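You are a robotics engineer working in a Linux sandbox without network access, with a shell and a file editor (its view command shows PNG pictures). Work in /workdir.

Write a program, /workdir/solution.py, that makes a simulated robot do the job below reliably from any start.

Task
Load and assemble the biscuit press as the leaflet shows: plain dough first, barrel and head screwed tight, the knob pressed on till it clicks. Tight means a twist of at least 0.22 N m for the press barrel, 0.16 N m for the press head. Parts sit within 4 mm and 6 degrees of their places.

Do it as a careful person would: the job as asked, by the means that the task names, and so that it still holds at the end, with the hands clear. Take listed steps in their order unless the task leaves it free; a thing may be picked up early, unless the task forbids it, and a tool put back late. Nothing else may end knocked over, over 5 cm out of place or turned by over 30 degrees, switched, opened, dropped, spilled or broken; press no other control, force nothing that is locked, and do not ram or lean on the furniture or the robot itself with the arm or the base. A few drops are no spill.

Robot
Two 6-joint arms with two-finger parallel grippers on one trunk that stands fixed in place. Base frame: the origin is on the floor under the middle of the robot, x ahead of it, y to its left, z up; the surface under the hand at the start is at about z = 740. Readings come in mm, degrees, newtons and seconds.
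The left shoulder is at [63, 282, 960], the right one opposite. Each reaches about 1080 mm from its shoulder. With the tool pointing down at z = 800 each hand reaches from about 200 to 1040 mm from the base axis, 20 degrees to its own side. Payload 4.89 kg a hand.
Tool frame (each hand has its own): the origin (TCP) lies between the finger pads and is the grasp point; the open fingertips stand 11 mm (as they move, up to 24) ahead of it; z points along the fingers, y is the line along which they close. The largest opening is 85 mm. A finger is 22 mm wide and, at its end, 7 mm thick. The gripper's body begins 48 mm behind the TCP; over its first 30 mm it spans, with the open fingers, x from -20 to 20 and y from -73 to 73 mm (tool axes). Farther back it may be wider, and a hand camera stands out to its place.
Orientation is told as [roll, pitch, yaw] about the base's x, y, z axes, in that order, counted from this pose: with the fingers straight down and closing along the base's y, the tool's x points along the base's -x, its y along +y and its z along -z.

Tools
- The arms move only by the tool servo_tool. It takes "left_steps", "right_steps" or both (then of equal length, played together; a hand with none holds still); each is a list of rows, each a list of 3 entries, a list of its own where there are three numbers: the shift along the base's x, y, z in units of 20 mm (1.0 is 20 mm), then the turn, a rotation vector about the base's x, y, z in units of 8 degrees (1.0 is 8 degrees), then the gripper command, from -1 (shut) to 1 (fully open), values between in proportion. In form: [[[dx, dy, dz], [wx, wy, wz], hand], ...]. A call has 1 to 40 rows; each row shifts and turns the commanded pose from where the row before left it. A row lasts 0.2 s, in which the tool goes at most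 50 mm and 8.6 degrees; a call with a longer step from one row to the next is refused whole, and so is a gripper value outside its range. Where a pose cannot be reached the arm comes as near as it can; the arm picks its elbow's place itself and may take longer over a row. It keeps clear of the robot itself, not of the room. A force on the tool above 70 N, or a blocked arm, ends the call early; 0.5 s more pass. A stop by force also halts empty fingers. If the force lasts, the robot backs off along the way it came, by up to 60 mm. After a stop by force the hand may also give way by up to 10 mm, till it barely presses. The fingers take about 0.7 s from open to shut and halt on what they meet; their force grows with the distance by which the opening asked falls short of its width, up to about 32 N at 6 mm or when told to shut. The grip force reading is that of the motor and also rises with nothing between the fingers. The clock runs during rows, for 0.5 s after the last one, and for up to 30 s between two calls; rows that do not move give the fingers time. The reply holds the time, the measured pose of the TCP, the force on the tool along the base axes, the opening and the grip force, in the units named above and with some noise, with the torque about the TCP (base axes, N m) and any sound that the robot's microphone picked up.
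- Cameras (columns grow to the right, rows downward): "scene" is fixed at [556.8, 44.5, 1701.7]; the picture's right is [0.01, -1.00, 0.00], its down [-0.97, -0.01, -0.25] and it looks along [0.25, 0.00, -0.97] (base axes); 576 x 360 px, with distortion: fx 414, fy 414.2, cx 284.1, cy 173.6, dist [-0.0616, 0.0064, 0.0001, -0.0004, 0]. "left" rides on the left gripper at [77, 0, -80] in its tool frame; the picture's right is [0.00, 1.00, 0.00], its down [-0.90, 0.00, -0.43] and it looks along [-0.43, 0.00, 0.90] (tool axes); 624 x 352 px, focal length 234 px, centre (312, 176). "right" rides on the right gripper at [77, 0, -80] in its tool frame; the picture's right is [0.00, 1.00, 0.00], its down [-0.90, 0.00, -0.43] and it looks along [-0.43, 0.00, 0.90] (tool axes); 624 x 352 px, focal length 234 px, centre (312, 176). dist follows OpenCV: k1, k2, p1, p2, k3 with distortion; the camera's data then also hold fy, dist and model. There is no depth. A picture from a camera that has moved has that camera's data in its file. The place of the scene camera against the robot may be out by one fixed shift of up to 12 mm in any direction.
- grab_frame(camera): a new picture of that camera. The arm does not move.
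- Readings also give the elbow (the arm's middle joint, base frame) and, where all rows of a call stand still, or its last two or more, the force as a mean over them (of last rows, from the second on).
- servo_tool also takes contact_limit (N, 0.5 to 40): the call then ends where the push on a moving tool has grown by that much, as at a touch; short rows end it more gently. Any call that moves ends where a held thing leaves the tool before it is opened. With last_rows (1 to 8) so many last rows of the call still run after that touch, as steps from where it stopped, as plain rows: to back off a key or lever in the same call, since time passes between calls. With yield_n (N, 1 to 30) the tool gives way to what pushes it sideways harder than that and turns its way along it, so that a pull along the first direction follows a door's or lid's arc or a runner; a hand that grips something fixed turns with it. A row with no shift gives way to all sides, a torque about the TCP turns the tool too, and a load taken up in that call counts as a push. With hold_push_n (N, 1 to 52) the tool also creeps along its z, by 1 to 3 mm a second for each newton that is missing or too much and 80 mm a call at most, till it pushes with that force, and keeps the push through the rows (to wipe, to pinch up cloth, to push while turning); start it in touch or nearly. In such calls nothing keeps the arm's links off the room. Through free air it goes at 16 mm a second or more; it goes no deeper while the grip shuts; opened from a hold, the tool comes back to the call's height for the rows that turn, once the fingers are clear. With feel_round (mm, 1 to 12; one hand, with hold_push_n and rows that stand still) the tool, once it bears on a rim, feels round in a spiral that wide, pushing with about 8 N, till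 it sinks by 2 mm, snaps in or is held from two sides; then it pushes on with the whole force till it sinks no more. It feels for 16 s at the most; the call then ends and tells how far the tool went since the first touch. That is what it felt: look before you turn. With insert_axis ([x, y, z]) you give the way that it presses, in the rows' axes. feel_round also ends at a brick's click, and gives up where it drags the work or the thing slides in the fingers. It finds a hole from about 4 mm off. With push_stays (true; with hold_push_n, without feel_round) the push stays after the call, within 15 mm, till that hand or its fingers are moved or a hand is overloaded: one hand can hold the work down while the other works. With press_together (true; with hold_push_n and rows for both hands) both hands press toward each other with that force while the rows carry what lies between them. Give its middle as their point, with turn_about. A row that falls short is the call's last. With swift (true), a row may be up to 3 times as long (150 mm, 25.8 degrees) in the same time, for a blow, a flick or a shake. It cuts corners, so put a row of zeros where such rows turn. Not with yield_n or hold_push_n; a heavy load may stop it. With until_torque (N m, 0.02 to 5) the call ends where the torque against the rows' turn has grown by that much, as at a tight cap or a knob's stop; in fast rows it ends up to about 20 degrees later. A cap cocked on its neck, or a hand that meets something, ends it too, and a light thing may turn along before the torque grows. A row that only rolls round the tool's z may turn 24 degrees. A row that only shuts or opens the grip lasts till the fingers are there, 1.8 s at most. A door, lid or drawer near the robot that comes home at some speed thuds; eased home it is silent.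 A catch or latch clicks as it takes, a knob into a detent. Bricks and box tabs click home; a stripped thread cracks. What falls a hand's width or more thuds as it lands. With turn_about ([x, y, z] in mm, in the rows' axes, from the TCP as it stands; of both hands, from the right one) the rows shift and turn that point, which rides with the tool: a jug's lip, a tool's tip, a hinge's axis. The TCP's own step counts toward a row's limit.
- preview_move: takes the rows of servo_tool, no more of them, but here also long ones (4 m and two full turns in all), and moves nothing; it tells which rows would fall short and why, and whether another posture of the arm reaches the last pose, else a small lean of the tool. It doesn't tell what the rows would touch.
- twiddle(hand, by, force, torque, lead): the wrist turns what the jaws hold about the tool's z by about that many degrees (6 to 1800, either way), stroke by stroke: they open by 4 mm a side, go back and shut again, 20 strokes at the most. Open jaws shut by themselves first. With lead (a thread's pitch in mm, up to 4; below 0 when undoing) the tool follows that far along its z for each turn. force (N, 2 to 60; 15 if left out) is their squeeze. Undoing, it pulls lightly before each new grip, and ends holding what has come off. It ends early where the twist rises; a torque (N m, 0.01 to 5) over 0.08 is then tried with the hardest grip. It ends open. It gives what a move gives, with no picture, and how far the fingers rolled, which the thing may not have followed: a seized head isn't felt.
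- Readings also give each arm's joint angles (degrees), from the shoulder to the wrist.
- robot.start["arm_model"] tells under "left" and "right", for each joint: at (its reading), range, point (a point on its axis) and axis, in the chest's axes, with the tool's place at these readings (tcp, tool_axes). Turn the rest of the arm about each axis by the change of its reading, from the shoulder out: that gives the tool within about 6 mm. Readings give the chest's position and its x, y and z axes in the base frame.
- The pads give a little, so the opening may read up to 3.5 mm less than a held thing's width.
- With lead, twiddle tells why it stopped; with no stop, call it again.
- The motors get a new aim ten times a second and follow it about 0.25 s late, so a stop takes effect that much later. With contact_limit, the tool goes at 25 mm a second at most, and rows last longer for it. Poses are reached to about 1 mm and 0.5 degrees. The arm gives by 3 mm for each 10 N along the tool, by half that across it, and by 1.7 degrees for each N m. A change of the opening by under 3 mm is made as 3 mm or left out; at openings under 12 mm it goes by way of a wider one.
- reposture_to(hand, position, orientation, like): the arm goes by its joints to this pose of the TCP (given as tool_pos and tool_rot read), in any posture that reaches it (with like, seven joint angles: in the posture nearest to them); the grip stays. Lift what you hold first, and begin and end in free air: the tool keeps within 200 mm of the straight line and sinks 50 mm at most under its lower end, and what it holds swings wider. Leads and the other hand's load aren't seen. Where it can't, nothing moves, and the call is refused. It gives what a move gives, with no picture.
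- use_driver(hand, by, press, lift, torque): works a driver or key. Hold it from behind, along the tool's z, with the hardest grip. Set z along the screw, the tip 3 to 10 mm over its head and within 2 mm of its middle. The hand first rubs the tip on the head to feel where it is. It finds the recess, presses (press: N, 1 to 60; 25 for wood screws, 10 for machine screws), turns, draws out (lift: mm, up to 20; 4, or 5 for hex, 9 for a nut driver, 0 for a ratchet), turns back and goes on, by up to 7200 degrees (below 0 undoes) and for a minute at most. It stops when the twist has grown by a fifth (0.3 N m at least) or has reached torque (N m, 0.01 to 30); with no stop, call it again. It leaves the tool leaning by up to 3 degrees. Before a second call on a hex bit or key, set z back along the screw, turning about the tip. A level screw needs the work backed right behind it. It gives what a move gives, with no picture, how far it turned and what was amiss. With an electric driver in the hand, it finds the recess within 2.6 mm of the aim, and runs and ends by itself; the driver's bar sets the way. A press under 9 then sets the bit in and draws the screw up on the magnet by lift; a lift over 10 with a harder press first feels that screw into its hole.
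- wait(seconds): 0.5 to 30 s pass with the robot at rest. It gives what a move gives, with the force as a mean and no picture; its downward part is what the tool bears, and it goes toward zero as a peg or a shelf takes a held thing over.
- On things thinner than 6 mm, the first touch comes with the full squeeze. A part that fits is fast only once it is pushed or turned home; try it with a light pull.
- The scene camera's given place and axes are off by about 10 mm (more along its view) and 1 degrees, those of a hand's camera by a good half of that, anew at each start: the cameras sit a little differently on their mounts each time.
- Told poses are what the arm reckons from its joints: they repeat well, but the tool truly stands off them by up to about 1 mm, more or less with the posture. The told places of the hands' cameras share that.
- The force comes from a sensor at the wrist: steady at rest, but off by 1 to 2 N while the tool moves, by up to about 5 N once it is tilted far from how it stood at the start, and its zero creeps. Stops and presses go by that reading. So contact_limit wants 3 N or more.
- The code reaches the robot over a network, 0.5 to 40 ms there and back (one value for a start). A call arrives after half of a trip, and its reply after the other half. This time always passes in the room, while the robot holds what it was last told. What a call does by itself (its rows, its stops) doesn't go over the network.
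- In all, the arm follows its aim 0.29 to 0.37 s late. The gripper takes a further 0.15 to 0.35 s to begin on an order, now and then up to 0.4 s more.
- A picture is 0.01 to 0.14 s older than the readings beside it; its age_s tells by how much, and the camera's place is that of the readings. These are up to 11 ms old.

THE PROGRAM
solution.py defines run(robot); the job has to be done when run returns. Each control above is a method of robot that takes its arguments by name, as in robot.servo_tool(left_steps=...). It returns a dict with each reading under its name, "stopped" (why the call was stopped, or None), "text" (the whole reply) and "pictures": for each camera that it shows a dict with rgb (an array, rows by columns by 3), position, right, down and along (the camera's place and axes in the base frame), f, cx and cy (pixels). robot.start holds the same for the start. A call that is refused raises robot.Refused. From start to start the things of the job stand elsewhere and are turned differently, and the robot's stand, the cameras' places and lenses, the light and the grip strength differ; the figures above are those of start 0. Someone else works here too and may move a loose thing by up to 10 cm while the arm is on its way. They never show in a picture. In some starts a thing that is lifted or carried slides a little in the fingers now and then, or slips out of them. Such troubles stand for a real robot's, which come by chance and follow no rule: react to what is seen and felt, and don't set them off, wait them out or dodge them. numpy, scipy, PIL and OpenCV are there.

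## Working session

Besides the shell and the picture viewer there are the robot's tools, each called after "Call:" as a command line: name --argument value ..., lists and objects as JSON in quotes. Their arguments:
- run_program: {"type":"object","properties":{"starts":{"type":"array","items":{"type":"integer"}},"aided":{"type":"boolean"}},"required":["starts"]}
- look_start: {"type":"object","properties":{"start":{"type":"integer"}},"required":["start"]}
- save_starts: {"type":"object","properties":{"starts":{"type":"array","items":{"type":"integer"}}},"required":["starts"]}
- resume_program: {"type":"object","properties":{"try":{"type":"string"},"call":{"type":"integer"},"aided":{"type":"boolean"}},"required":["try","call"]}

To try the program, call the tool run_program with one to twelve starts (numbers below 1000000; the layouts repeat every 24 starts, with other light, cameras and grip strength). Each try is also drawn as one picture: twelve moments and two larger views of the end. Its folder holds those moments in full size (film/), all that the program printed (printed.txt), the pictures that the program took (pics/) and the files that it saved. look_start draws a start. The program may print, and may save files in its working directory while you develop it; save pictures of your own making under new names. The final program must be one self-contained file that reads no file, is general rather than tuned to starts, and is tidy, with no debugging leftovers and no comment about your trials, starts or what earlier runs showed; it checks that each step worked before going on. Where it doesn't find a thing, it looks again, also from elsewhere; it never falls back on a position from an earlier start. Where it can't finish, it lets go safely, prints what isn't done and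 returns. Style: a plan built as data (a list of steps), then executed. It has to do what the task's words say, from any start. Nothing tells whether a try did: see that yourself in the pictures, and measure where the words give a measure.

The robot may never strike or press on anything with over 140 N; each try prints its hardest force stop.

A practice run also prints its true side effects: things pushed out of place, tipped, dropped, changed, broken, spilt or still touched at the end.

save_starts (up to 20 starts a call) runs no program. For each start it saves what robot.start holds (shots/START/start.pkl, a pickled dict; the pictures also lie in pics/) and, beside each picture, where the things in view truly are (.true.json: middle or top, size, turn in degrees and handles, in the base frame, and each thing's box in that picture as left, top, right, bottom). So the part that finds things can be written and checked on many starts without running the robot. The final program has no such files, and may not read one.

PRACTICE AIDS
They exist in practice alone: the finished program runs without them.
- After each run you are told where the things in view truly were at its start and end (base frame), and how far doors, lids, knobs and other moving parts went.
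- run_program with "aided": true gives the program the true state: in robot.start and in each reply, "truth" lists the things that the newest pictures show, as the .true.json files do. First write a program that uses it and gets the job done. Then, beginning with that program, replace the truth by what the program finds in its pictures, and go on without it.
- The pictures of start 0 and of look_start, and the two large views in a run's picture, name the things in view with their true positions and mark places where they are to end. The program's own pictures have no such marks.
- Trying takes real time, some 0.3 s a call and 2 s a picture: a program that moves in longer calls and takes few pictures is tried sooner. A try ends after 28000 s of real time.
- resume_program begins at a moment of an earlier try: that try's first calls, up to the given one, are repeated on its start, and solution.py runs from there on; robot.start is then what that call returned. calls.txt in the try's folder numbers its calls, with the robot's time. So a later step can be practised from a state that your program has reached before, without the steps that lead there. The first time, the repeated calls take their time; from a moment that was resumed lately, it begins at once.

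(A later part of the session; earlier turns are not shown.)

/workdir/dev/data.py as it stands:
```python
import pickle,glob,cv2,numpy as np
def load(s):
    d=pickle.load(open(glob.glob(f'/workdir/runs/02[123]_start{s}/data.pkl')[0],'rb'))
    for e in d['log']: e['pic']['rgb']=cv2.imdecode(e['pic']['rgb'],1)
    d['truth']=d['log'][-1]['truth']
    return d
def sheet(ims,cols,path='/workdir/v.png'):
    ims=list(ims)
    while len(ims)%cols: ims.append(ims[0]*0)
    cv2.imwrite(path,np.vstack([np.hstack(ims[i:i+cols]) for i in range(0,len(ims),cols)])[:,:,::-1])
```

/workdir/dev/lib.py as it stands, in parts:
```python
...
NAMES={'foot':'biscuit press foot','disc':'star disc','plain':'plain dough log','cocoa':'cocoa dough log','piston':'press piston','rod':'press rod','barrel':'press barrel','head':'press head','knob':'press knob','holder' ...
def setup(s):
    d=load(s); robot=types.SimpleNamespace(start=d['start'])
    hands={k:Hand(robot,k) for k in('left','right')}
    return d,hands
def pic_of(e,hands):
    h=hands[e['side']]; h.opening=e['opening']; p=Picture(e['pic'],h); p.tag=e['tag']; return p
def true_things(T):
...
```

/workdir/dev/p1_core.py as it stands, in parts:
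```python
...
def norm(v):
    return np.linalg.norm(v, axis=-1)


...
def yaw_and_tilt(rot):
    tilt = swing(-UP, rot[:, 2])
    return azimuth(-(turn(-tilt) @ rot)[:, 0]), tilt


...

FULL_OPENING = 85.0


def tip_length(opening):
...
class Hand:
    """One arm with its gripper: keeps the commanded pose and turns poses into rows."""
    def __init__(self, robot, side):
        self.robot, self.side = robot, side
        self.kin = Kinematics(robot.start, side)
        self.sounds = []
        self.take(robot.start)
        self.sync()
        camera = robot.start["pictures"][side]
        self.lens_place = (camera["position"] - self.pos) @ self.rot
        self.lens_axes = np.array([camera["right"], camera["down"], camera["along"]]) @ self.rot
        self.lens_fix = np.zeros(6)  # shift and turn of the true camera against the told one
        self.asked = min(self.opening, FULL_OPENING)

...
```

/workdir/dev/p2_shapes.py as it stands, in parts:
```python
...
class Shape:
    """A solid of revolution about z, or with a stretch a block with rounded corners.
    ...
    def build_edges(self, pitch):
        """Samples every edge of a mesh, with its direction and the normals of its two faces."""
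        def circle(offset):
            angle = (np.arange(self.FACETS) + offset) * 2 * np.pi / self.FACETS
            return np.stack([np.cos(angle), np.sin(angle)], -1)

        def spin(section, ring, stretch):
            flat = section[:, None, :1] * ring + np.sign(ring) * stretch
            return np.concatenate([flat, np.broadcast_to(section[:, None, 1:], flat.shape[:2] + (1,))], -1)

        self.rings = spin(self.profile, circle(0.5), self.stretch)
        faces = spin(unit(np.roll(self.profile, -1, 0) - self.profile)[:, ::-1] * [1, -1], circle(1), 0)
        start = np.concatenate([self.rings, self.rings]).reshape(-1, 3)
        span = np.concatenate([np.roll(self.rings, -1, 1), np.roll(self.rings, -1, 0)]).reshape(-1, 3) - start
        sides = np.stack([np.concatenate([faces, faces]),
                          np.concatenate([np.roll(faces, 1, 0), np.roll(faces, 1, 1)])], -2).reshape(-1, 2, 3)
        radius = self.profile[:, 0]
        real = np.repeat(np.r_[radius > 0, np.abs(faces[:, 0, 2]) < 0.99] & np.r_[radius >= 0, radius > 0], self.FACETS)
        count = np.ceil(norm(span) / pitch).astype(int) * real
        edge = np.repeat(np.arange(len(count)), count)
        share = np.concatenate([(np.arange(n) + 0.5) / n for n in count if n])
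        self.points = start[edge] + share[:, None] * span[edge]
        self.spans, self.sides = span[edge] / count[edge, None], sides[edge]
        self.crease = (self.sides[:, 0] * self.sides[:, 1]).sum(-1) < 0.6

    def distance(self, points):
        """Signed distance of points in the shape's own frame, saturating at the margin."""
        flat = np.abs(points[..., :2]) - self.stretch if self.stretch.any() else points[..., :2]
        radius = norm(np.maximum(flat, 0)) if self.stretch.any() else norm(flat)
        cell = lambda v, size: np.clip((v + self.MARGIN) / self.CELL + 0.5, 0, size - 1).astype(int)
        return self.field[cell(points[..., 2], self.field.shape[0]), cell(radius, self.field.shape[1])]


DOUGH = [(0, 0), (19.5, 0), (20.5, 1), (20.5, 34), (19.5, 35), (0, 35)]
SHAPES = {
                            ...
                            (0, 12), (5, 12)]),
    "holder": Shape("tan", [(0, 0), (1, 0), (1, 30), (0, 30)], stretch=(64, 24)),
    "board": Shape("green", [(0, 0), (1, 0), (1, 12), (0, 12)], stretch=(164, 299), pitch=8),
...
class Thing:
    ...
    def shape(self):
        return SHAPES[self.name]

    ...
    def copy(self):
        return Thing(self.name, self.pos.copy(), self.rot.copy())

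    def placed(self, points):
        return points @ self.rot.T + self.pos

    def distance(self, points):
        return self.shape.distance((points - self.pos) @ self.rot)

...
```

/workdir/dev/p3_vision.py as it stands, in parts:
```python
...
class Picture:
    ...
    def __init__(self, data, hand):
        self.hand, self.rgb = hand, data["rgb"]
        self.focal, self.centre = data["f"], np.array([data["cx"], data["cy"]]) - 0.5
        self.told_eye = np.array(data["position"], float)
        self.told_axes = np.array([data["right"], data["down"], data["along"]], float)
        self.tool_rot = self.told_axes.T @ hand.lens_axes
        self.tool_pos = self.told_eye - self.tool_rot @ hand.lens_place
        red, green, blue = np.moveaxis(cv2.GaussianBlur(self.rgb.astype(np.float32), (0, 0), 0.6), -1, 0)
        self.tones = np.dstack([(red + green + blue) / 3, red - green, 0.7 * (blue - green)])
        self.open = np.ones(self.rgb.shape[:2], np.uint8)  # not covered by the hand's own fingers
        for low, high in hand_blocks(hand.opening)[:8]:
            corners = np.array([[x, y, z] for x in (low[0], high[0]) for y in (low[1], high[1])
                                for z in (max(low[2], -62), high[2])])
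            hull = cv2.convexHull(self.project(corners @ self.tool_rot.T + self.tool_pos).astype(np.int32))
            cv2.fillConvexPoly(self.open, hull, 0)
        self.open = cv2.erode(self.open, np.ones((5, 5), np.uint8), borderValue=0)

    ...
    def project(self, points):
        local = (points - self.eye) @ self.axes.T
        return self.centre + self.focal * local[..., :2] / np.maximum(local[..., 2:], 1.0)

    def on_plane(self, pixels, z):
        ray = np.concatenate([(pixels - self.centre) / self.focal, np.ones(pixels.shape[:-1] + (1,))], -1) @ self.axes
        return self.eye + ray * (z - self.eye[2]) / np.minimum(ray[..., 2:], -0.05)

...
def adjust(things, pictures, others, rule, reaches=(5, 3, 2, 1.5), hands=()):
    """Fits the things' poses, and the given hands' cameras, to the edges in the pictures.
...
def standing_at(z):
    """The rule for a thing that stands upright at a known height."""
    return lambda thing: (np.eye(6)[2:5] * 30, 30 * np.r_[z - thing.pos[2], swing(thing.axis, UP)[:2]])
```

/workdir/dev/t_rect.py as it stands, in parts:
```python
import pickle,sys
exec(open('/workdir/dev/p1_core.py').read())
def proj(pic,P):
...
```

View /workdir/v.png

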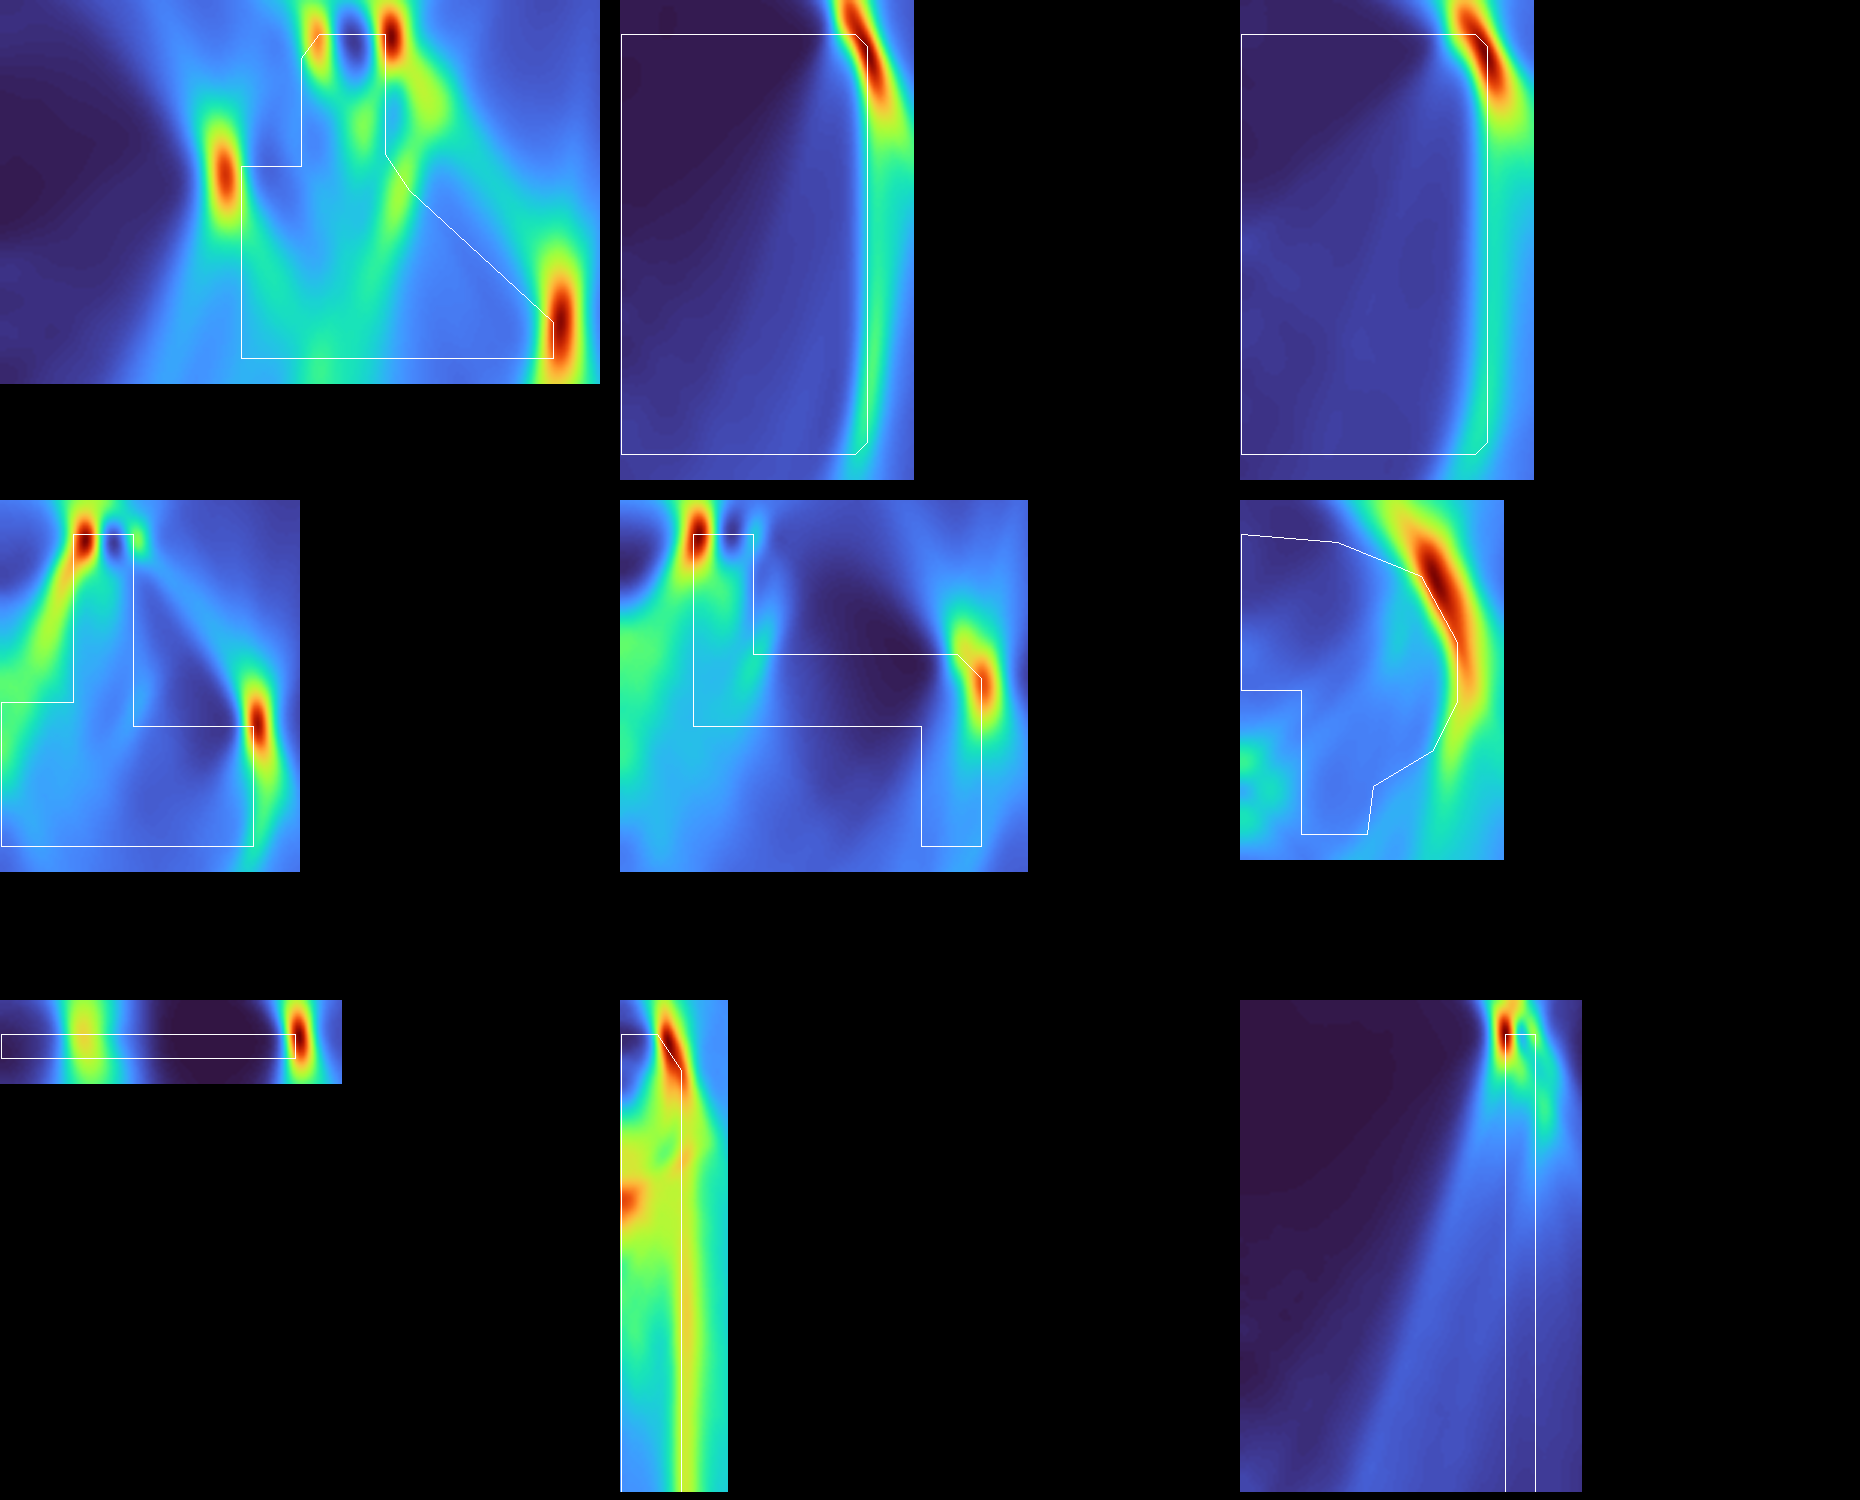

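```bash
cd /workdir/dev; python3 - <<'E'
s=open('p2_shapes.py').read()
a=s.index('DOUGH = ['); b=s.index('    "holder": Shape')
s=s[:a]+'''DOUGH = [(0, 0), (19, 0), (20.3, 1.5), (20.3, 33.5), (19, 35), (0, 35)]
SHAPES = {
    "foot": Shape("copper", [(28, 0), (46, 0), (46, 3), (33.3, 14), (32.2, 17), (32.2, 27), (26.3, 27),
                             (25, 24.5), (25, 16), (18.7, 15.5), (18.7, 14.9)]),
    "disc": Shape("steel", [(0, 0), (24.6, 0), (24.6, 2), (0, 2)]),
    "barrel": Shape("steel", [(22, 0), (24.4, 0), (24.4, 100), (22, 100)]),
    "plain": Shape("yellow", DOUGH),
    "cocoa": Shape("brown", DOUGH),
    "piston": Shape("white", [(0, 0), (21, 0), (21, 10), (11, 10), (11, 26), (7, 26), (5.6, 23), (5.6, 12), (0, 12)]),
    "head": Shape("copper", [(25, 0), (29.8, 0), (29.8, 13.5), (28.4, 16), (11, 16), (11, 26), (6.6, 26),
                             (5.6, 24), (5.6, 10), (25, 10)]),
    "rod": Shape("steel", [(0, 0), (3, 0), (5, 3), (5, 107.5), (3.5, 110), (0, 110)]),
    "knob": Shape("black", [(5, 0), (10.5, 0), (11, 4), (16, 7), (18, 11), (18, 17), (15.8, 21.5), (9, 24.3), (0, 25),
                            (0, 12), (5, 12)]),
'''+s[b:]
s=s.replace("""        self.crease = (self.sides[:, 0] * self.sides[:, 1]).sum(-1) < 0.6
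""","""        convex = (np.cross(self.sides[:, 1], self.sides[:, 0]) * self.spans).sum(-1) < 0
        self.crease = convex & ((self.sides[:, 0] * self.sides[:, 1]).sum(-1) < 0.6)
""")
open('p2_shapes.py','w').write(s)
E
cat > t_cal.py <<'E'
from lib import *
import pickle
sh=SHAPES['piston']; print(sorted({(round(float(norm(p[:2]))),round(float(p[2]))) for p in sh.points[sh.crease]}))
D={s:load(s) for s in range(96,120)}
def test(use_names,close=False,save=False):
    E={}; C={}; cal={}
    for s,d in D.items():
        H={k:Hand(types.SimpleNamespace(start=d['start']),k) for k in('left','right')}
        P=[pic_of(e,H) for e in d['log']]; S=[p for p in P if p.tag=='survey' or close]
        T=true_things(d['truth']); W={k:t.copy() for k,t in T.items()}; o=list(W.values())
        rule=lambda t: standing_at(T[t.name].pos[2])(t)
        adjust([W['board']],S,o,rule,(12,8,5,3,2),hands=list(H.values()))
        adjust([W[k] for k in use_names if k in W and W[k].tilt<3],S,o,rule,(3,2,1.5,1.5),hands=list(H.values()))
        cal[s]={k:h.lens_fix.copy() for k,h in H.items()}
        for k in T:
            if k in('board','holder') or T[k].tilt>3: continue
            for h in H.values():
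                r=[]
                for p in P:
                    uv=p.project(T[k].middle)
                    if p.hand is h and norm(T[k].middle-p.eye)<260 and 150<uv[0]<474 and 40<uv[1]<200:
                        t=W[k].copy(); adjust([t],[p],o,rule,(3,2,1.5)); r.append(t.pos[:2])
                        if p.tag==NAMES[k]: E.setdefault(k,[]).append(np.r_[(t.pos-T[k].pos)[:2],((t.pos-T[k].pos)@p.tool_rot)[:2]])
                if len(r)>1: C.setdefault(k,[]).extend(norm(r-np.mean(r,0))*np.sqrt(len(r)/(len(r)-1)))
    print(use_names,close)
    for k,v in sorted(E.items()): v=np.array(v); print(' ',k,len(v),'tool bias',v.mean(0).round(2)[2:],'sd',v.std(0).round(2)[:2],'consist',len(C[k]),np.percentile(C[k],[50,90,100]).round(2))
    if save: pickle.dump(cal,open('cal.pkl','wb'))
if __name__=='__main__':
    test(('board','foot','head','plain','cocoa','piston','disc'))
    test(('foot','head','piston','disc','barrel'))
    test(('foot','head','piston','disc','barrel'),True,True)
E
python3 t_cal.py
```

```text
[(7, 26), (11, 26), (21, 0), (21, 10)]
('board', 'foot', 'head', 'plain', 'cocoa', 'piston', 'disc') False
  barrel 13 tool bias [0.24 0.23] sd [1.23 0.83] consist 39 [0.68 1.23 1.75]
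  cocoa 22 tool bias [0.25 0.14] sd [0.92 0.93] consist 37 [0.7  1.15 1.83]
  disc 24 tool bias [-0.13  0.25] sd [0.86 1.1 ] consist 35 [0.77 1.22 1.63]
  foot 24 tool bias [0.1  0.26] sd [0.76 0.96] consist 20 [0.9  1.2  1.84]
  head 24 tool bias [-0.29  0.13] sd [1.01 0.9 ] consist 28 [0.66 1.35 1.55]
  knob 60 tool bias [ 0.72 -0.23] sd [0.67 1.19] consist 76 [0.93 1.6  2.01]
  piston 22 tool bias [-0.21 -0.17] sd [0.85 0.68] consist 39 [0.82 1.46 1.95]
  plain 24 tool bias [0.75 0.09] sd [0.85 0.9 ] consist 23 [0.84 1.33 1.47]
  rod 24 tool bias [-0.09  0.02] sd [1.06 0.95] consist 76 [0.87 1.63 2.34]
('foot', 'head', 'piston', 'disc', 'barrel') False
  barrel 13 tool bias [0.26 0.46] sd [1.14 1.06] consist 39 [0.45 0.98 1.3 ]
  cocoa 22 tool bias [0.26 0.12] sd [0.85 1.02] consist 38 [0.97 1.53 1.84]
  disc 24 tool bias [-0.08  0.28] sd [0.88 1.1 ] consist 35 [0.55 1.03 1.53]
  foot 24 tool bias [0.06 0.26] sd [0.79 0.95] consist 20 [0.71 1.42 1.42]
  head 24 tool bias [-0.18  0.13] sd [1.01 0.87] consist 28 [0.64 1.24 1.46]
  knob 61 tool bias [ 0.73 -0.24] sd [0.65 1.22] consist 77 [0.87 1.61 2.53]
  piston 22 tool bias [-0.28 -0.2 ] sd [0.88 0.66] consist 39 [0.76 1.54 1.69]
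  plain 24 tool bias [0.89 0.12] sd [0.89 1.03] consist 23 [0.71 1.33 1.9 ]
  rod 24 tool bias [0.05 0.03] sd [0.99 0.98] consist 76 [0.79 1.71 2.8 ]
('foot', 'head', 'piston', 'disc', 'barrel') True
  barrel 13 tool bias [0.26 0.25] sd [0.82 0.91] consist 39 [0.31 0.76 1.38]
  cocoa 22 tool bias [0.31 0.12] sd [0.82 1.08] consist 37 [0.87 1.34 1.85]
  disc 24 tool bias [-0.36  0.16] sd [0.66 1.04] consist 35 [0.29 0.86 1.72]
  foot 24 tool bias [-0.12  0.21] sd [0.82 0.8 ] consist 20 [0.4  0.9  1.21]
  head 24 tool bias [-0.15  0.03] sd [0.9  0.87] consist 28 [0.35 0.58 0.89]
  knob 61 tool bias [ 0.78 -0.3 ] sd [0.66 1.28] consist 77 [0.82 1.71 2.22]
  piston 22 tool bias [-0.23 -0.24] sd [0.81 0.76] consist 41 [0.5  0.9  1.29]
  plain 24 tool bias [0.59 0.07] sd [0.84 0.99] consist 21 [0.72 1.17 1.29]
  rod 24 tool bias [-0.25 -0.07] sd [1.   1.02] consist 76 [0.47 1.5  1.87]
```

```bash
cd /workdir/dev; cat > t_res.py <<'E'
from lib import *
import pickle
for s in(96,101,104,110,113):
    d,H=setup(s); P=[pic_of(e,H) for e in d['log']]
    T=true_things(d['truth']); W={k:t.copy() for k,t in T.items()}; o=list(W.values())
    rule=lambda t: standing_at(T[t.name].pos[2])(t)
    S=[p for p in P if p.tag=='survey']
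    adjust([W['board']],S,o,rule,(12,8,5,3,2),hands=list(H.values()))
    use=[W[k] for k in('foot','head','piston','disc') if k in W]
    adjust(use,P,o,rule,(3,2,1.5,1.5),hands=list(H.values()))
    print(s,{k:h.lens_fix.round(2).tolist() for k,h in H.items()})
    for e,p in zip(d['log'],P):
        out=[]
        for t in use:
            uv=p.project(t.middle)
            if not(30<uv[0]<594 and 25<uv[1]<210): out.append(' '*12); continue
            c=t.copy(); adjust([c],[p],o,rule,(2,1.5)); out.append('%5.1f %5.1f '%tuple((c.pos-t.pos)[:2]))
        print(' ',e['side'][0],p.tag[-6:].ljust(6),'age %.2f'%e['pic']['age_s'],(p.tool_pos-e['pos']).round(1).tolist(),'%5.0f'%yaw_and_tilt(p.tool_rot)[0],'|'.join(out))
E
python3 t_res.py | cut -c1-130 | head -60
```

```text
96 {'left': [-6.61, 1.75, -6.84, 0.24, -0.09, -0.66], 'right': [2.93, 1.31, -10.81, 0.08, -0.24, -0.19]}
  l survey age 0.04 [-0.1, -0.2, -0.1]    -0   0.1   0.1 |  0.5   0.8 |  0.5   1.0 | -0.0   0.5 
  l survey age 0.02 [-0.4, 1.8, -0.3]    90             |            |            | -1.1   1.1 
  l survey age 0.05 [-1.7, -0.6, -0.3]   -90             |            |            | -0.2  -0.3 
  l survey age 0.03 [-2.3, 0.3, -0.5]  -140             | -1.3  -0.7 |            |            
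  r survey age 0.02 [0.1, 0.0, -0.6]    -0   0.4   0.4 |  0.7   0.6 |  0.4  -0.1 |  2.2   1.6 
  r survey age 0.05 [1.4, 0.8, -0.4]   -90   0.9   1.1 |  1.0   0.8 |  0.5   0.3 |            
  r survey age 0.02 [0.8, -1.2, -0.4]    90   0.4  -0.4 |  0.2  -0.0 |  0.2  -0.5 |            
  r survey age 0.03 [1.3, -1.0, -0.6]   140   0.7  -0.5 |  0.1  -0.2 |            |            
  r piston age 0.05 [-0.1, -0.1, -0.3]    13             | -0.3   0.0 | -0.2  -0.1 |            
  r s knob age 0.02 [1.3, 0.9, -0.6]   -99             |            | -0.1  -0.3 |            
  r s knob age 0.05 [0.8, 0.8, -0.8]   -65             |  0.1  -0.0 | -0.0  -0.5 |            
  r s knob age 0.03 [0.1, -0.5, -0.7]    65  -0.1   0.3 | -0.0   1.3 |  0.5   1.1 |            
  r gh log age 0.02 [-0.2, -0.9, 0.1]    74             |            |  0.8   0.4 |            
  r s head age 0.04 [0.1, 0.5, -0.3]   -11             |  0.4   0.2 |  0.2  -0.4 |            
  l s foot age 0.04 [0.3, 0.0, -0.3]    19  -0.6   0.1 |            |            |            
  l gh log age 0.03 [0.1, 0.4, 0.1]    39             |            |            |            
  l barrel age 0.05 [0.0, -0.1, -0.1]    -2   0.0  -0.1 |            |            |            
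  l barrel age 0.04 [-1.5, -0.3, 0.0]   -65  -1.7  -0.1 |            |            | -0.3   0.1 
  l barrel age 0.05 [-0.1, 0.7, -0.1]    65             |            |            |            
  l ss rod age 0.02 [-1.8, -0.6, -0.3]   -96             |            |            | -1.3  -1.5 
  l r disc age 0.03 [0.3, 0.6, -0.2]    39             |            |            |  0.3   0.1 
101 {'left': [2.67, 1.95, -6.68, 0.69, 0.39, -0.27], 'right': [8.25, -2.03, -4.51, -0.17, -0.29, -0.0]}
  l survey age 0.05 [0.1, -0.3, 0.4]    -0  -0.3  -0.1 |  0.0  -0.9 |  0.3  -0.1 |  0.3   0.6 
  l survey age 0.04 [-0.6, 1.6, -0.4]    90             |            |            | -0.0   0.3 
  l survey age 0.05 [-1.4, -0.9, -0.1]   -90             |            |            |  0.4   0.3 
  l survey age 0.04 [-2.2, -0.0, 0.1]  -140             |            | -0.1  -0.8 |            
  r survey age 0.02 [-0.1, -0.2, -0.2]     0  -0.4  -0.1 | -0.5  -0.1 | -0.2  -0.1 |  0.6   0.3 
  r survey age 0.04 [0.5, 0.4, 0.0]   -90   0.3   0.1 |  0.0  -0.2 |  0.4  -0.1 |            
  r survey age 0.04 [0.5, -0.2, -0.1]    90  -0.3   0.1 |  0.1   0.1 | -0.3   0.2 |            
  r survey age 0.04 [1.1, -0.2, -0.0]   140   0.2  -0.1 |  0.1  -0.0 |            |            
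  r gh log age 0.04 [0.8, -0.7, 0.1]    98             |            |            |            
  r s knob age 0.05 [0.4, -0.5, 0.2]    90             | -0.1   0.1 |            |            
  r s knob age 0.03 [0.3, 0.2, -0.2]   -65             |            | -0.1  -0.1 |            
  r s knob age 0.04 [0.3, -0.4, -0.5]    65   0.2  -0.3 |  0.2  -0.2 |  0.2   0.4 |            
  r s head age 0.03 [0.3, -0.3, -0.1]    36             |  0.0   0.0 |            |            
  r piston age 0.05 [0.1, -0.2, -0.1]    -6             |            |  0.2   0.0 |            
  r s foot age 0.04 [0.2, -0.0, 0.2]   -48  -0.1   0.1 |  0.0  -0.1 |            |            
  l barrel age 0.03 [-0.8, -1.3, -0.2]   -58             |            |            | -0.0   0.0 
  l barrel age 0.05 [-1.4, -0.9, 0.5]   -65             |            |            | -0.4  -0.2 
  l barrel age 0.05 [-0.3, 1.0, 0.6]    65             |            |            |            
  l ss rod age 0.04 [0.3, 0.8, -0.2]    42             |            |            |  0.1   0.6 
  l r disc age 0.03 [-0.8, -1.2, -0.0]   -58             |            |            |  0.4  -0.2 
  l gh log age 0.05 [-0.7, -1.2, -0.1]   -60             |            |            |            
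104 {'left': [0.83, 1.04, -1.42, 0.14, 0.09, 0.53], 'right': [1.65, 0.75, -2.71, -0.0, -0.76, 0.23]}
  l survey age 0.03 [-0.1, -0.3, 0.2]     0   0.2  -0.2 | -0.2   0.3 |            |  0.2  -0.1 
  l survey age 0.05 [1.9, 0.4, 0.2]    90             |            |            |  0.2   0.5 
  l survey age 0.04 [-0.8, 1.5, 0.1]   -90   0.1   0.2 | -0.0   0.5 |            |  0.4  -0.4 
  l survey age 0.03 [0.3, 2.1, 0.4]  -140  -0.0   0.0 |            |            |            
  r survey age 0.04 [-0.2, -0.2, 0.3]    -0   0.3   0.1 |  0.2   0.1 |  0.0   0.0 |  0.5   0.9 
  r survey age 0.04 [0.0, -0.4, 0.1]   -90  -0.2   0.1 | -0.2   0.0 | -0.1   0.3 |            
  r survey age 0.02 [-0.9, -0.1, 0.3]    90  -0.0  -0.0 | -0.3  -0.1 |            |            
  r survey age 0.04 [-0.7, -0.7, 0.1]   140  -0.2  -0.2 | -0.2  -0.4 | -0.3  -0.3 |            
  r piston age 0.02 [-0.7, -0.3, 0.2]    91             |            |  0.2  -0.0 |            
  r s knob age 0.06 [0.2, -0.1, 0.1]   -54             |            | -0.1   0.2 |            
  r s knob age 0.05 [0.4, -0.3, 0.3]   -65             |            | -0.2  -0.4 |            
  r s knob age 0.04 [-0.9, -0.4, 0.3]    65             |            | -0.1   0.4 |            
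  r gh log age 0.03 [0.3, -0.4, 0.2]   -51             |            | -0.1  -0.3 |            
  l s head age 0.04 [-0.7, 0.2, 0.2]   -34             | -0.0   0.0 |            |            
  l s foot age 0.03 [1.3, -0.4, 0.3]    40   0.1   0.2 |  0.3   0.2 |            |            
```

```bash
cd /workdir/dev; cat > t_cal.py <<'E'
from lib import *
import pickle
D={s:load(s) for s in range(96,120)}
def test(use_names,close=False,save=False,fromtool=True,verbose=False):
    E={}; C={}; cal={}
    for s,d in D.items():
        H={k:Hand(types.SimpleNamespace(start=d['start']),k) for k in('left','right')}
        P=[pic_of(e,H) for e in d['log']]; cal[s]={}
        for p,e in zip(P,d['log']):
            p.e=p.told_eye-(e['pos']+p.tool_rot@[77,0,-80])
            if fromtool: p.told_eye=p.told_eye-p.e
        T=true_things(d['truth'])
        for h in H.values():
            S=[p for p in P if (p.tag=='survey' or close) and p.hand is h]
            W={k:t.copy() for k,t in T.items()}; o=list(W.values())
            rule=lambda t: standing_at(T[t.name].pos[2])(t)
            adjust([W['board']],S,o,rule,(12,8,5,3,2),hands=[h])
            adjust([W[k] for k in use_names if k in W and W[k].tilt<3],S,o,rule,(3,2,1.5,1.5),hands=[h])
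            cal[s][h.side]=h.lens_fix.copy(); errs=[]
            for k in T:
                if k in('board','holder') or T[k].tilt>3: continue
                r=[]
                for p in P:
                    uv=p.project(T[k].middle)
                    if p.hand is h and norm(T[k].middle-p.eye)<260 and 150<uv[0]<474 and 40<uv[1]<200:
                        t=W[k].copy(); adjust([t],[p],o,rule,(3,2,1.5)); r.append(t.pos[:2]); errs.append((t.pos-T[k].pos)[:2])
                        if p.tag==NAMES[k]: E.setdefault(k,[]).append(np.r_[(t.pos-T[k].pos)[:2],((t.pos-T[k].pos)@p.tool_rot)[:2]])
                if len(r)>1: C.setdefault(k,[]).extend(norm(r-np.mean(r,0))*np.sqrt(len(r)/(len(r)-1)))
            es=np.array([p.e for p in P if p.hand is h])
            if verbose and s<102: print(s,h.side,'e',es.mean(0).round(2),es.std(0).round(2),'err',np.mean(errs,0).round(2))
    print(use_names,close,fromtool)
    for k,v in sorted(E.items()): v=np.array(v); print(' ',k,len(v),'tool bias',v.mean(0).round(2)[2:],'sd',v.std(0).round(2)[:2],'consist',len(C[k]),np.percentile(C[k],[50,90,100]).round(2))
    if save: pickle.dump(cal,open('cal.pkl','wb'))
if __name__=='__main__':
    test(('foot','head','piston','disc','barrel'),fromtool=False,verbose=True)
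    test(('foot','head','piston','disc','barrel'),verbose=True)
    test(('board','foot','head','piston','disc','barrel'))
E
python3 t_cal.py
```

```text
96 left e [-1.05  0.44 -1.31] [0.1  0.15 0.14] err [-1.19  1.26]
96 right e [ 0.85 -0.19 -0.4 ] [0.21 0.2  0.2 ] err [1.45 0.46]
97 left e [-0.8   0.63 -1.06] [0.22 0.13 0.12] err [-0.25  0.93]
97 right e [ 0.46 -0.27 -0.34] [0.13 0.2  0.19] err [-0.07  0.01]
98 left e [ 1.33  0.4  -1.28] [0.15 0.16 0.13] err [1.71 0.56]
98 right e [-0.5  -0.3  -0.26] [0.17 0.26 0.2 ] err [-0.93  0.44]
99 left e [ 1.21  0.08 -1.06] [0.13 0.26 0.1 ] err [1.2  0.31]
99 right e [-0.68 -0.15 -0.24] [0.14 0.2  0.19] err [-0.79 -0.6 ]
100 left e [-0.86  0.8  -1.12] [0.18 0.17 0.18] err [-1.32 -0.07]
100 right e [ 0.53 -0.23 -0.13] [0.21 0.26 0.15] err [ 0.27 -0.08]
101 left e [-1.04  0.18 -0.94] [0.15 0.2  0.18] err [-1.37  0.63]
101 right e [ 0.55 -0.09 -0.23] [0.11 0.18 0.12] err [-0.24  0.28]
('foot', 'head', 'piston', 'disc', 'barrel') False False
  barrel 13 tool bias [0.24 0.47] sd [1.08 0.97] consist 39 [0.42 0.96 1.17]
  cocoa 22 tool bias [0.38 0.04] sd [0.84 0.86] consist 37 [0.67 1.72 1.85]
  disc 24 tool bias [-0.1   0.23] sd [0.87 1.05] consist 35 [0.54 1.05 1.26]
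  foot 24 tool bias [0.04 0.21] sd [0.82 0.89] consist 20 [0.74 1.29 1.64]
  head 24 tool bias [-0.18  0.14] sd [0.91 0.8 ] consist 28 [0.49 1.73 1.79]
  knob 60 tool bias [ 0.76 -0.23] sd [0.65 1.22] consist 76 [0.92 1.64 2.35]
  piston 22 tool bias [-0.29 -0.21] sd [0.87 0.64] consist 41 [0.58 1.19 2.57]
  plain 24 tool bias [0.88 0.1 ] sd [0.9  0.92] consist 23 [0.98 1.24 1.41]
  rod 24 tool bias [0.03 0.  ] sd [1.01 0.94] consist 77 [0.76 1.63 2.37]
96 left e [-1.05  0.44 -1.31] [0.1  0.15 0.14] err [0.04 0.7 ]
96 right e [ 0.85 -0.19 -0.4 ] [0.21 0.2  0.2 ] err [0.81 0.53]
97 left e [-0.8   0.63 -1.06] [0.22 0.13 0.12] err [0.65 0.43]
97 right e [ 0.46 -0.27 -0.34] [0.13 0.2  0.19] err [-0.62  0.33]
98 left e [ 1.33  0.4  -1.28] [0.15 0.16 0.13] err [0.67 0.11]
98 right e [-0.5  -0.3  -0.26] [0.17 0.26 0.2 ] err [-0.21  0.65]
99 left e [ 1.21  0.08 -1.06] [0.13 0.26 0.1 ] err [0.28 0.11]
99 right e [-0.68 -0.15 -0.24] [0.14 0.2  0.19] err [ 0.04 -0.61]
100 left e [-0.86  0.8  -1.12] [0.18 0.17 0.18] err [-0.47 -1.08]
100 right e [ 0.53 -0.23 -0.13] [0.21 0.26 0.15] err [0.12 0.17]
101 left e [-1.04  0.18 -0.94] [0.15 0.2  0.18] err [-0.34  0.5 ]
101 right e [ 0.55 -0.09 -0.23] [0.11 0.18 0.12] err [-0.83  0.41]
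('foot', 'head', 'piston', 'disc', 'barrel') False True
  barrel 13 tool bias [-0.02  0.3 ] sd [0.47 0.62] consist 39 [0.43 1.   1.49]
  cocoa 22 tool bias [0.31 0.18] sd [0.71 0.8 ] consist 37 [0.97 1.77 2.48]
  disc 24 tool bias [-0.39  0.2 ] sd [0.52 0.81] consist 35 [0.48 1.15 1.78]
  foot 24 tool bias [-0.03  0.  ] sd [0.53 0.83] consist 20 [0.63 1.01 1.28]
  head 24 tool bias [-0.01  0.18] sd [0.72 0.6 ] consist 26 [0.66 1.51 1.63]
  knob 60 tool bias [ 0.7  -0.15] sd [0.61 1.08] consist 76 [0.72 1.46 2.47]
  piston 22 tool bias [-0.33 -0.16] sd [0.61 0.68] consist 41 [0.61 1.27 2.21]
  plain 24 tool bias [ 0.4  -0.01] sd [0.71 0.72] consist 23 [0.67 1.02 1.37]
  rod 24 tool bias [-0.13 -0.09] sd [0.55 0.79] consist 77 [0.65 1.5  2.41]
('board', 'foot', 'head', 'piston', 'disc', 'barrel') False True
  barrel 13 tool bias [-0.15  0.29] sd [0.45 0.64] consist 39 [0.6  0.96 1.21]
  cocoa 22 tool bias [0.28 0.28] sd [0.67 0.74] consist 37 [0.7  1.44 2.11]
  disc 24 tool bias [-0.5   0.23] sd [0.52 0.8 ] consist 35 [0.87 1.1  1.68]
  foot 24 tool bias [-0.04  0.02] sd [0.49 0.86] consist 20 [0.98 1.38 1.47]
  head 24 tool bias [-0.2   0.21] sd [0.7  0.58] consist 28 [0.8  1.45 1.5 ]
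  knob 59 tool bias [ 0.57 -0.11] sd [0.59 1.  ] consist 74 [0.76 1.53 1.91]
  piston 22 tool bias [-0.34 -0.11] sd [0.57 0.7 ] consist 39 [0.77 1.69 1.78]
  plain 24 tool bias [ 0.15 -0.02] sd [0.6  0.64] consist 23 [0.86 1.1  1.16]
  rod 24 tool bias [-0.37 -0.07] sd [0.55 0.75] consist 77 [0.93 1.48 2.28]
```

```bash
cd /workdir/dev
python3 - <<'E'
s=open('p3_vision.py').read()
s=s.replace("""        self.told_eye = np.array(data["position"], float)
""","").replace("""        self.tool_rot = self.told_axes.T @ hand.lens_axes
        self.tool_pos = self.told_eye - self.tool_rot @ hand.lens_place
""","""        self.tool_pos, self.tool_rot = hand.pos.copy(), self.told_axes.T @ hand.lens_axes
        self.told_eye = self.tool_pos + self.tool_rot @ LENS_PLACE
""")
s=s.replace("""    def on_plane(""","""    def silhouette(self, thing, grow=0):
        mask = np.zeros(self.open.shape, np.uint8)
        rings = np.round(8 * self.project(thing.placed(thing.shape.rings))).astype(np.int32)
        for band in np.concatenate([rings, np.roll(rings, 1, 0)], 1):
            cv2.fillConvexPoly(mask, cv2.convexHull(band), 1, shift=3)
        brush = np.ones((2 * abs(grow) + 1,) * 2, np.uint8)
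        return (cv2.dilate if grow > 0 else cv2.erode)(mask, brush) > 0

    def on_plane(""")
open('p3_vision.py','w').write(s)
s=open('p1_core.py').read()
s=s.replace("""        self.lens_place = (camera["position"] - self.pos) @ self.rot
""","").replace("FULL_OPENING = 85.0\n","FULL_OPENING = 85.0\nLENS_PLACE = np.array([77.0, 0.0, -80.0])\n")
open('p1_core.py','w').write(s)
s=open('lib.py').read()
s=s.replace("h.opening=e['opening'];","h.opening=e['opening']; h.pos=e['pos'];")
open('lib.py','w').write(s)
E
cat > t_col.py <<'E'
from lib import *
import pickle
cal={}; X={}
for s in range(96,120):
    d,H=setup(s); P=[pic_of(e,H) for e in d['log']]; T=true_things(d['truth']); cal[s]={}
    for h in H.values():
        W={k:t.copy() for k,t in T.items()}; o=list(W.values()); rule=lambda t: standing_at(T[t.name].pos[2])(t)
        S=[p for p in P if p.hand is h]
        adjust([W['board']],S[:4],o,rule,(12,8,5,3,2),hands=[h])
        adjust([W[k] for k in('foot','head','piston','disc','barrel') if k in W and W[k].tilt<3],S,o,rule,(3,2,1.5,1.5),hands=[h]); cal[s][h.side]=h.lens_fix.copy()
        out=[]
        for p in S:
            M={k:p.silhouette(t,2) for k,t in T.items()}; cover=sum(m.astype(int) for k,m in M.items() if k!='board')
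            gx,gy=np.meshgrid(np.arange(624.),np.arange(352.)); G=p.on_plane(np.stack([gx,gy],-1),740); dist=T['board'].distance(G)
            marble=(dist>10)&(dist<45)&(p.open>0)&~M['board']&(cover==0)&(G[...,0]<T['board'].pos[0]+170)&(G[...,0]>T['board'].pos[0]-190)
            board=p.silhouette(T['board'],-4)&(cover==0)&(p.open>0)
            if marble.sum()<300: continue
            rgb=cv2.GaussianBlur(p.rgb.astype(np.float32),(0,0),0.6)
            wm,bm=np.median(rgb[marble],0),np.median(rgb[board],0); out.append(np.r_[wm,bm].astype(int).tolist())
            px={'marble':rgb[marble],'board':rgb[board]}
            for k,t in T.items():
                if k=='board': continue
                m=p.silhouette(t,-1)&(cover==1)&(p.open>0)
                if k=='foot': m&=norm((p.on_plane(np.stack([gx,gy],-1),767.5)-t.pos)[...,:2])>20
                px[k+(' lying' if t.tilt>45 else '')]=rgb[m]
            for k,v in px.items():
                if len(v)>30: X.setdefault(k,[]).append(np.c_[v[np.random.randint(len(v),size=150)],np.tile(np.r_[wm,bm],(150,1))])
        if s<99: print(s,h.side,out[:6])
pickle.dump(cal,open('cal.pkl','wb')); pickle.dump({k:np.vstack(v) for k,v in X.items()},open('col.pkl','wb'))
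E
python3 t_col.py; cat > t_col2.py <<'E'
from lib import *
import pickle
X=pickle.load(open('col.pkl','rb')); ims=[]
for k,v in X.items():
    c=v[:,:3]/v[:,3:6]; s=c.sum(1)+0.15
    f=np.c_[np.log(s/3.15),(c[:,0]-c[:,1])/s,(c[:,1]-c[:,2])/s]
    print(k.ljust(13),*[np.percentile(f[:,i],[3,16,50,84,97]).round(2).tolist() for i in range(3)])
    a=np.histogram2d(f[:,2],f[:,1],bins=150,range=[[-0.1,0.35],[-0.3,0.6]])[0][::-1]; b=np.histogram2d(f[:,0],f[:,1],bins=150,range=[[-3,0.7],[-0.3,0.6]])[0][::-1]
    im=cv2.applyColorMap((np.hstack([np.log1p(x)/np.log1p(x.max()) for x in(a,b)])*255).astype(np.uint8),cv2.COLORMAP_TURBO)[:,:,::-1]
    im=cv2.resize(im,None,fx=1.5,fy=1.5); cv2.putText(im,k,(5,15),0,0.6,(255,255,255)); ims.append(im)
sheet(ims,4)
E
python3 t_col2.py
```

```text
96 left [[170, 164, 156, 68, 109, 79], [176, 169, 160, 67, 107, 77], [187, 182, 174, 69, 108, 79], [161, 154, 145, 67, 105, 76], [169, 164, 156, 61, 99, 71], [142, 134, 128, 54, 89, 62]]
96 right [[161, 158, 161, 60, 100, 77], [178, 176, 180, 65, 104, 82], [190, 188, 190, 68, 111, 86], [177, 176, 180, 64, 104, 81], [162, 158, 161, 63, 104, 80], [156, 153, 156, 68, 105, 85]]
97 left [[220, 209, 200, 93, 144, 104], [226, 213, 204, 91, 141, 101], [223, 212, 206, 85, 130, 94], [187, 176, 168, 77, 120, 87], [203, 191, 183, 85, 131, 94], [200, 188, 178, 83, 129, 92]]
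97 right [[167, 159, 148, 62, 101, 69], [166, 160, 150, 57, 91, 62], [175, 168, 157, 59, 94, 65], [173, 166, 156, 59, 94, 65], [152, 145, 135, 61, 95, 67], [142, 135, 125, 60, 96, 66]]
98 left [[191, 179, 167, 81, 123, 85], [179, 168, 156, 74, 112, 77], [192, 181, 171, 79, 117, 82], [164, 152, 140, 71, 106, 74], [191, 179, 169, 70, 107, 74], [214, 204, 195, 82, 122, 86]]
98 right [[171, 162, 152, 65, 102, 70], [182, 173, 167, 68, 103, 72], [180, 171, 160, 68, 104, 72], [179, 171, 163, 65, 100, 69], [162, 152, 143, 68, 104, 73], [190, 181, 172, 66, 102, 71]]
marble        [-0.35, -0.14, -0.0, 0.11, 0.22] [-0.01, -0.0, -0.0, 0.0, 0.01] [-0.01, -0.0, -0.0, 0.0, 0.01]
board         [-1.12, -0.85, -0.68, -0.53, -0.39] [-0.18, -0.17, -0.15, -0.14, -0.11] [0.07, 0.08, 0.1, 0.11, 0.12]
foot          [-1.76, -1.36, -0.82, -0.46, 0.1] [0.04, 0.18, 0.25, 0.32, 0.49] [0.07, 0.13, 0.16, 0.18, 0.22]
plain         [-1.25, -0.54, -0.0, 0.12, 0.21] [0.0, 0.01, 0.03, 0.04, 0.06] [0.07, 0.09, 0.11, 0.13, 0.17]
cocoa         [-2.62, -2.18, -1.35, -1.04, -0.73] [-0.05, 0.08, 0.18, 0.23, 0.28] [0.01, 0.04, 0.07, 0.1, 0.12]
piston        [-1.16, -0.53, 0.01, 0.2, 0.32] [-0.04, -0.01, -0.01, 0.0, 0.01] [-0.01, -0.01, 0.0, 0.02, 0.05]
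rod           [-1.15, -0.82, -0.38, -0.06, 0.25] [-0.1, -0.04, -0.01, 0.0, 0.01] [-0.02, -0.01, 0.01, 0.05, 0.09]
barrel lying  [-1.37, -0.7, -0.11, 0.21, 0.42] [-0.12, -0.03, -0.01, 0.0, 0.01] [-0.02, -0.01, -0.0, 0.02, 0.08]
head          [-2.22, -1.51, -0.72, -0.29, 0.08] [-0.01, 0.11, 0.23, 0.28, 0.43] [0.05, 0.13, 0.16, 0.18, 0.23]
knob          [-2.58, -2.16, -1.62, -1.17, -0.52] [-0.1, -0.04, -0.0, 0.02, 0.03] [-0.04, -0.03, -0.01, 0.03, 0.08]
holder        [-1.4, -0.88, -0.48, -0.24, -0.11] [0.02, 0.08, 0.1, 0.12, 0.14] [0.09, 0.11, 0.12, 0.14, 0.17]
disc          [-0.26, -0.21, -0.07, 0.06, 0.12] [-0.02, -0.01, -0.0, 0.0, 0.01] [-0.02, -0.01, -0.01, 0.0, 0.01]
barrel        [-2.53, -1.92, -0.95, -0.36, 0.12] [-0.24, -0.17, -0.08, -0.01, 0.01] [-0.02, -0.0, 0.06, 0.12, 0.18]
```

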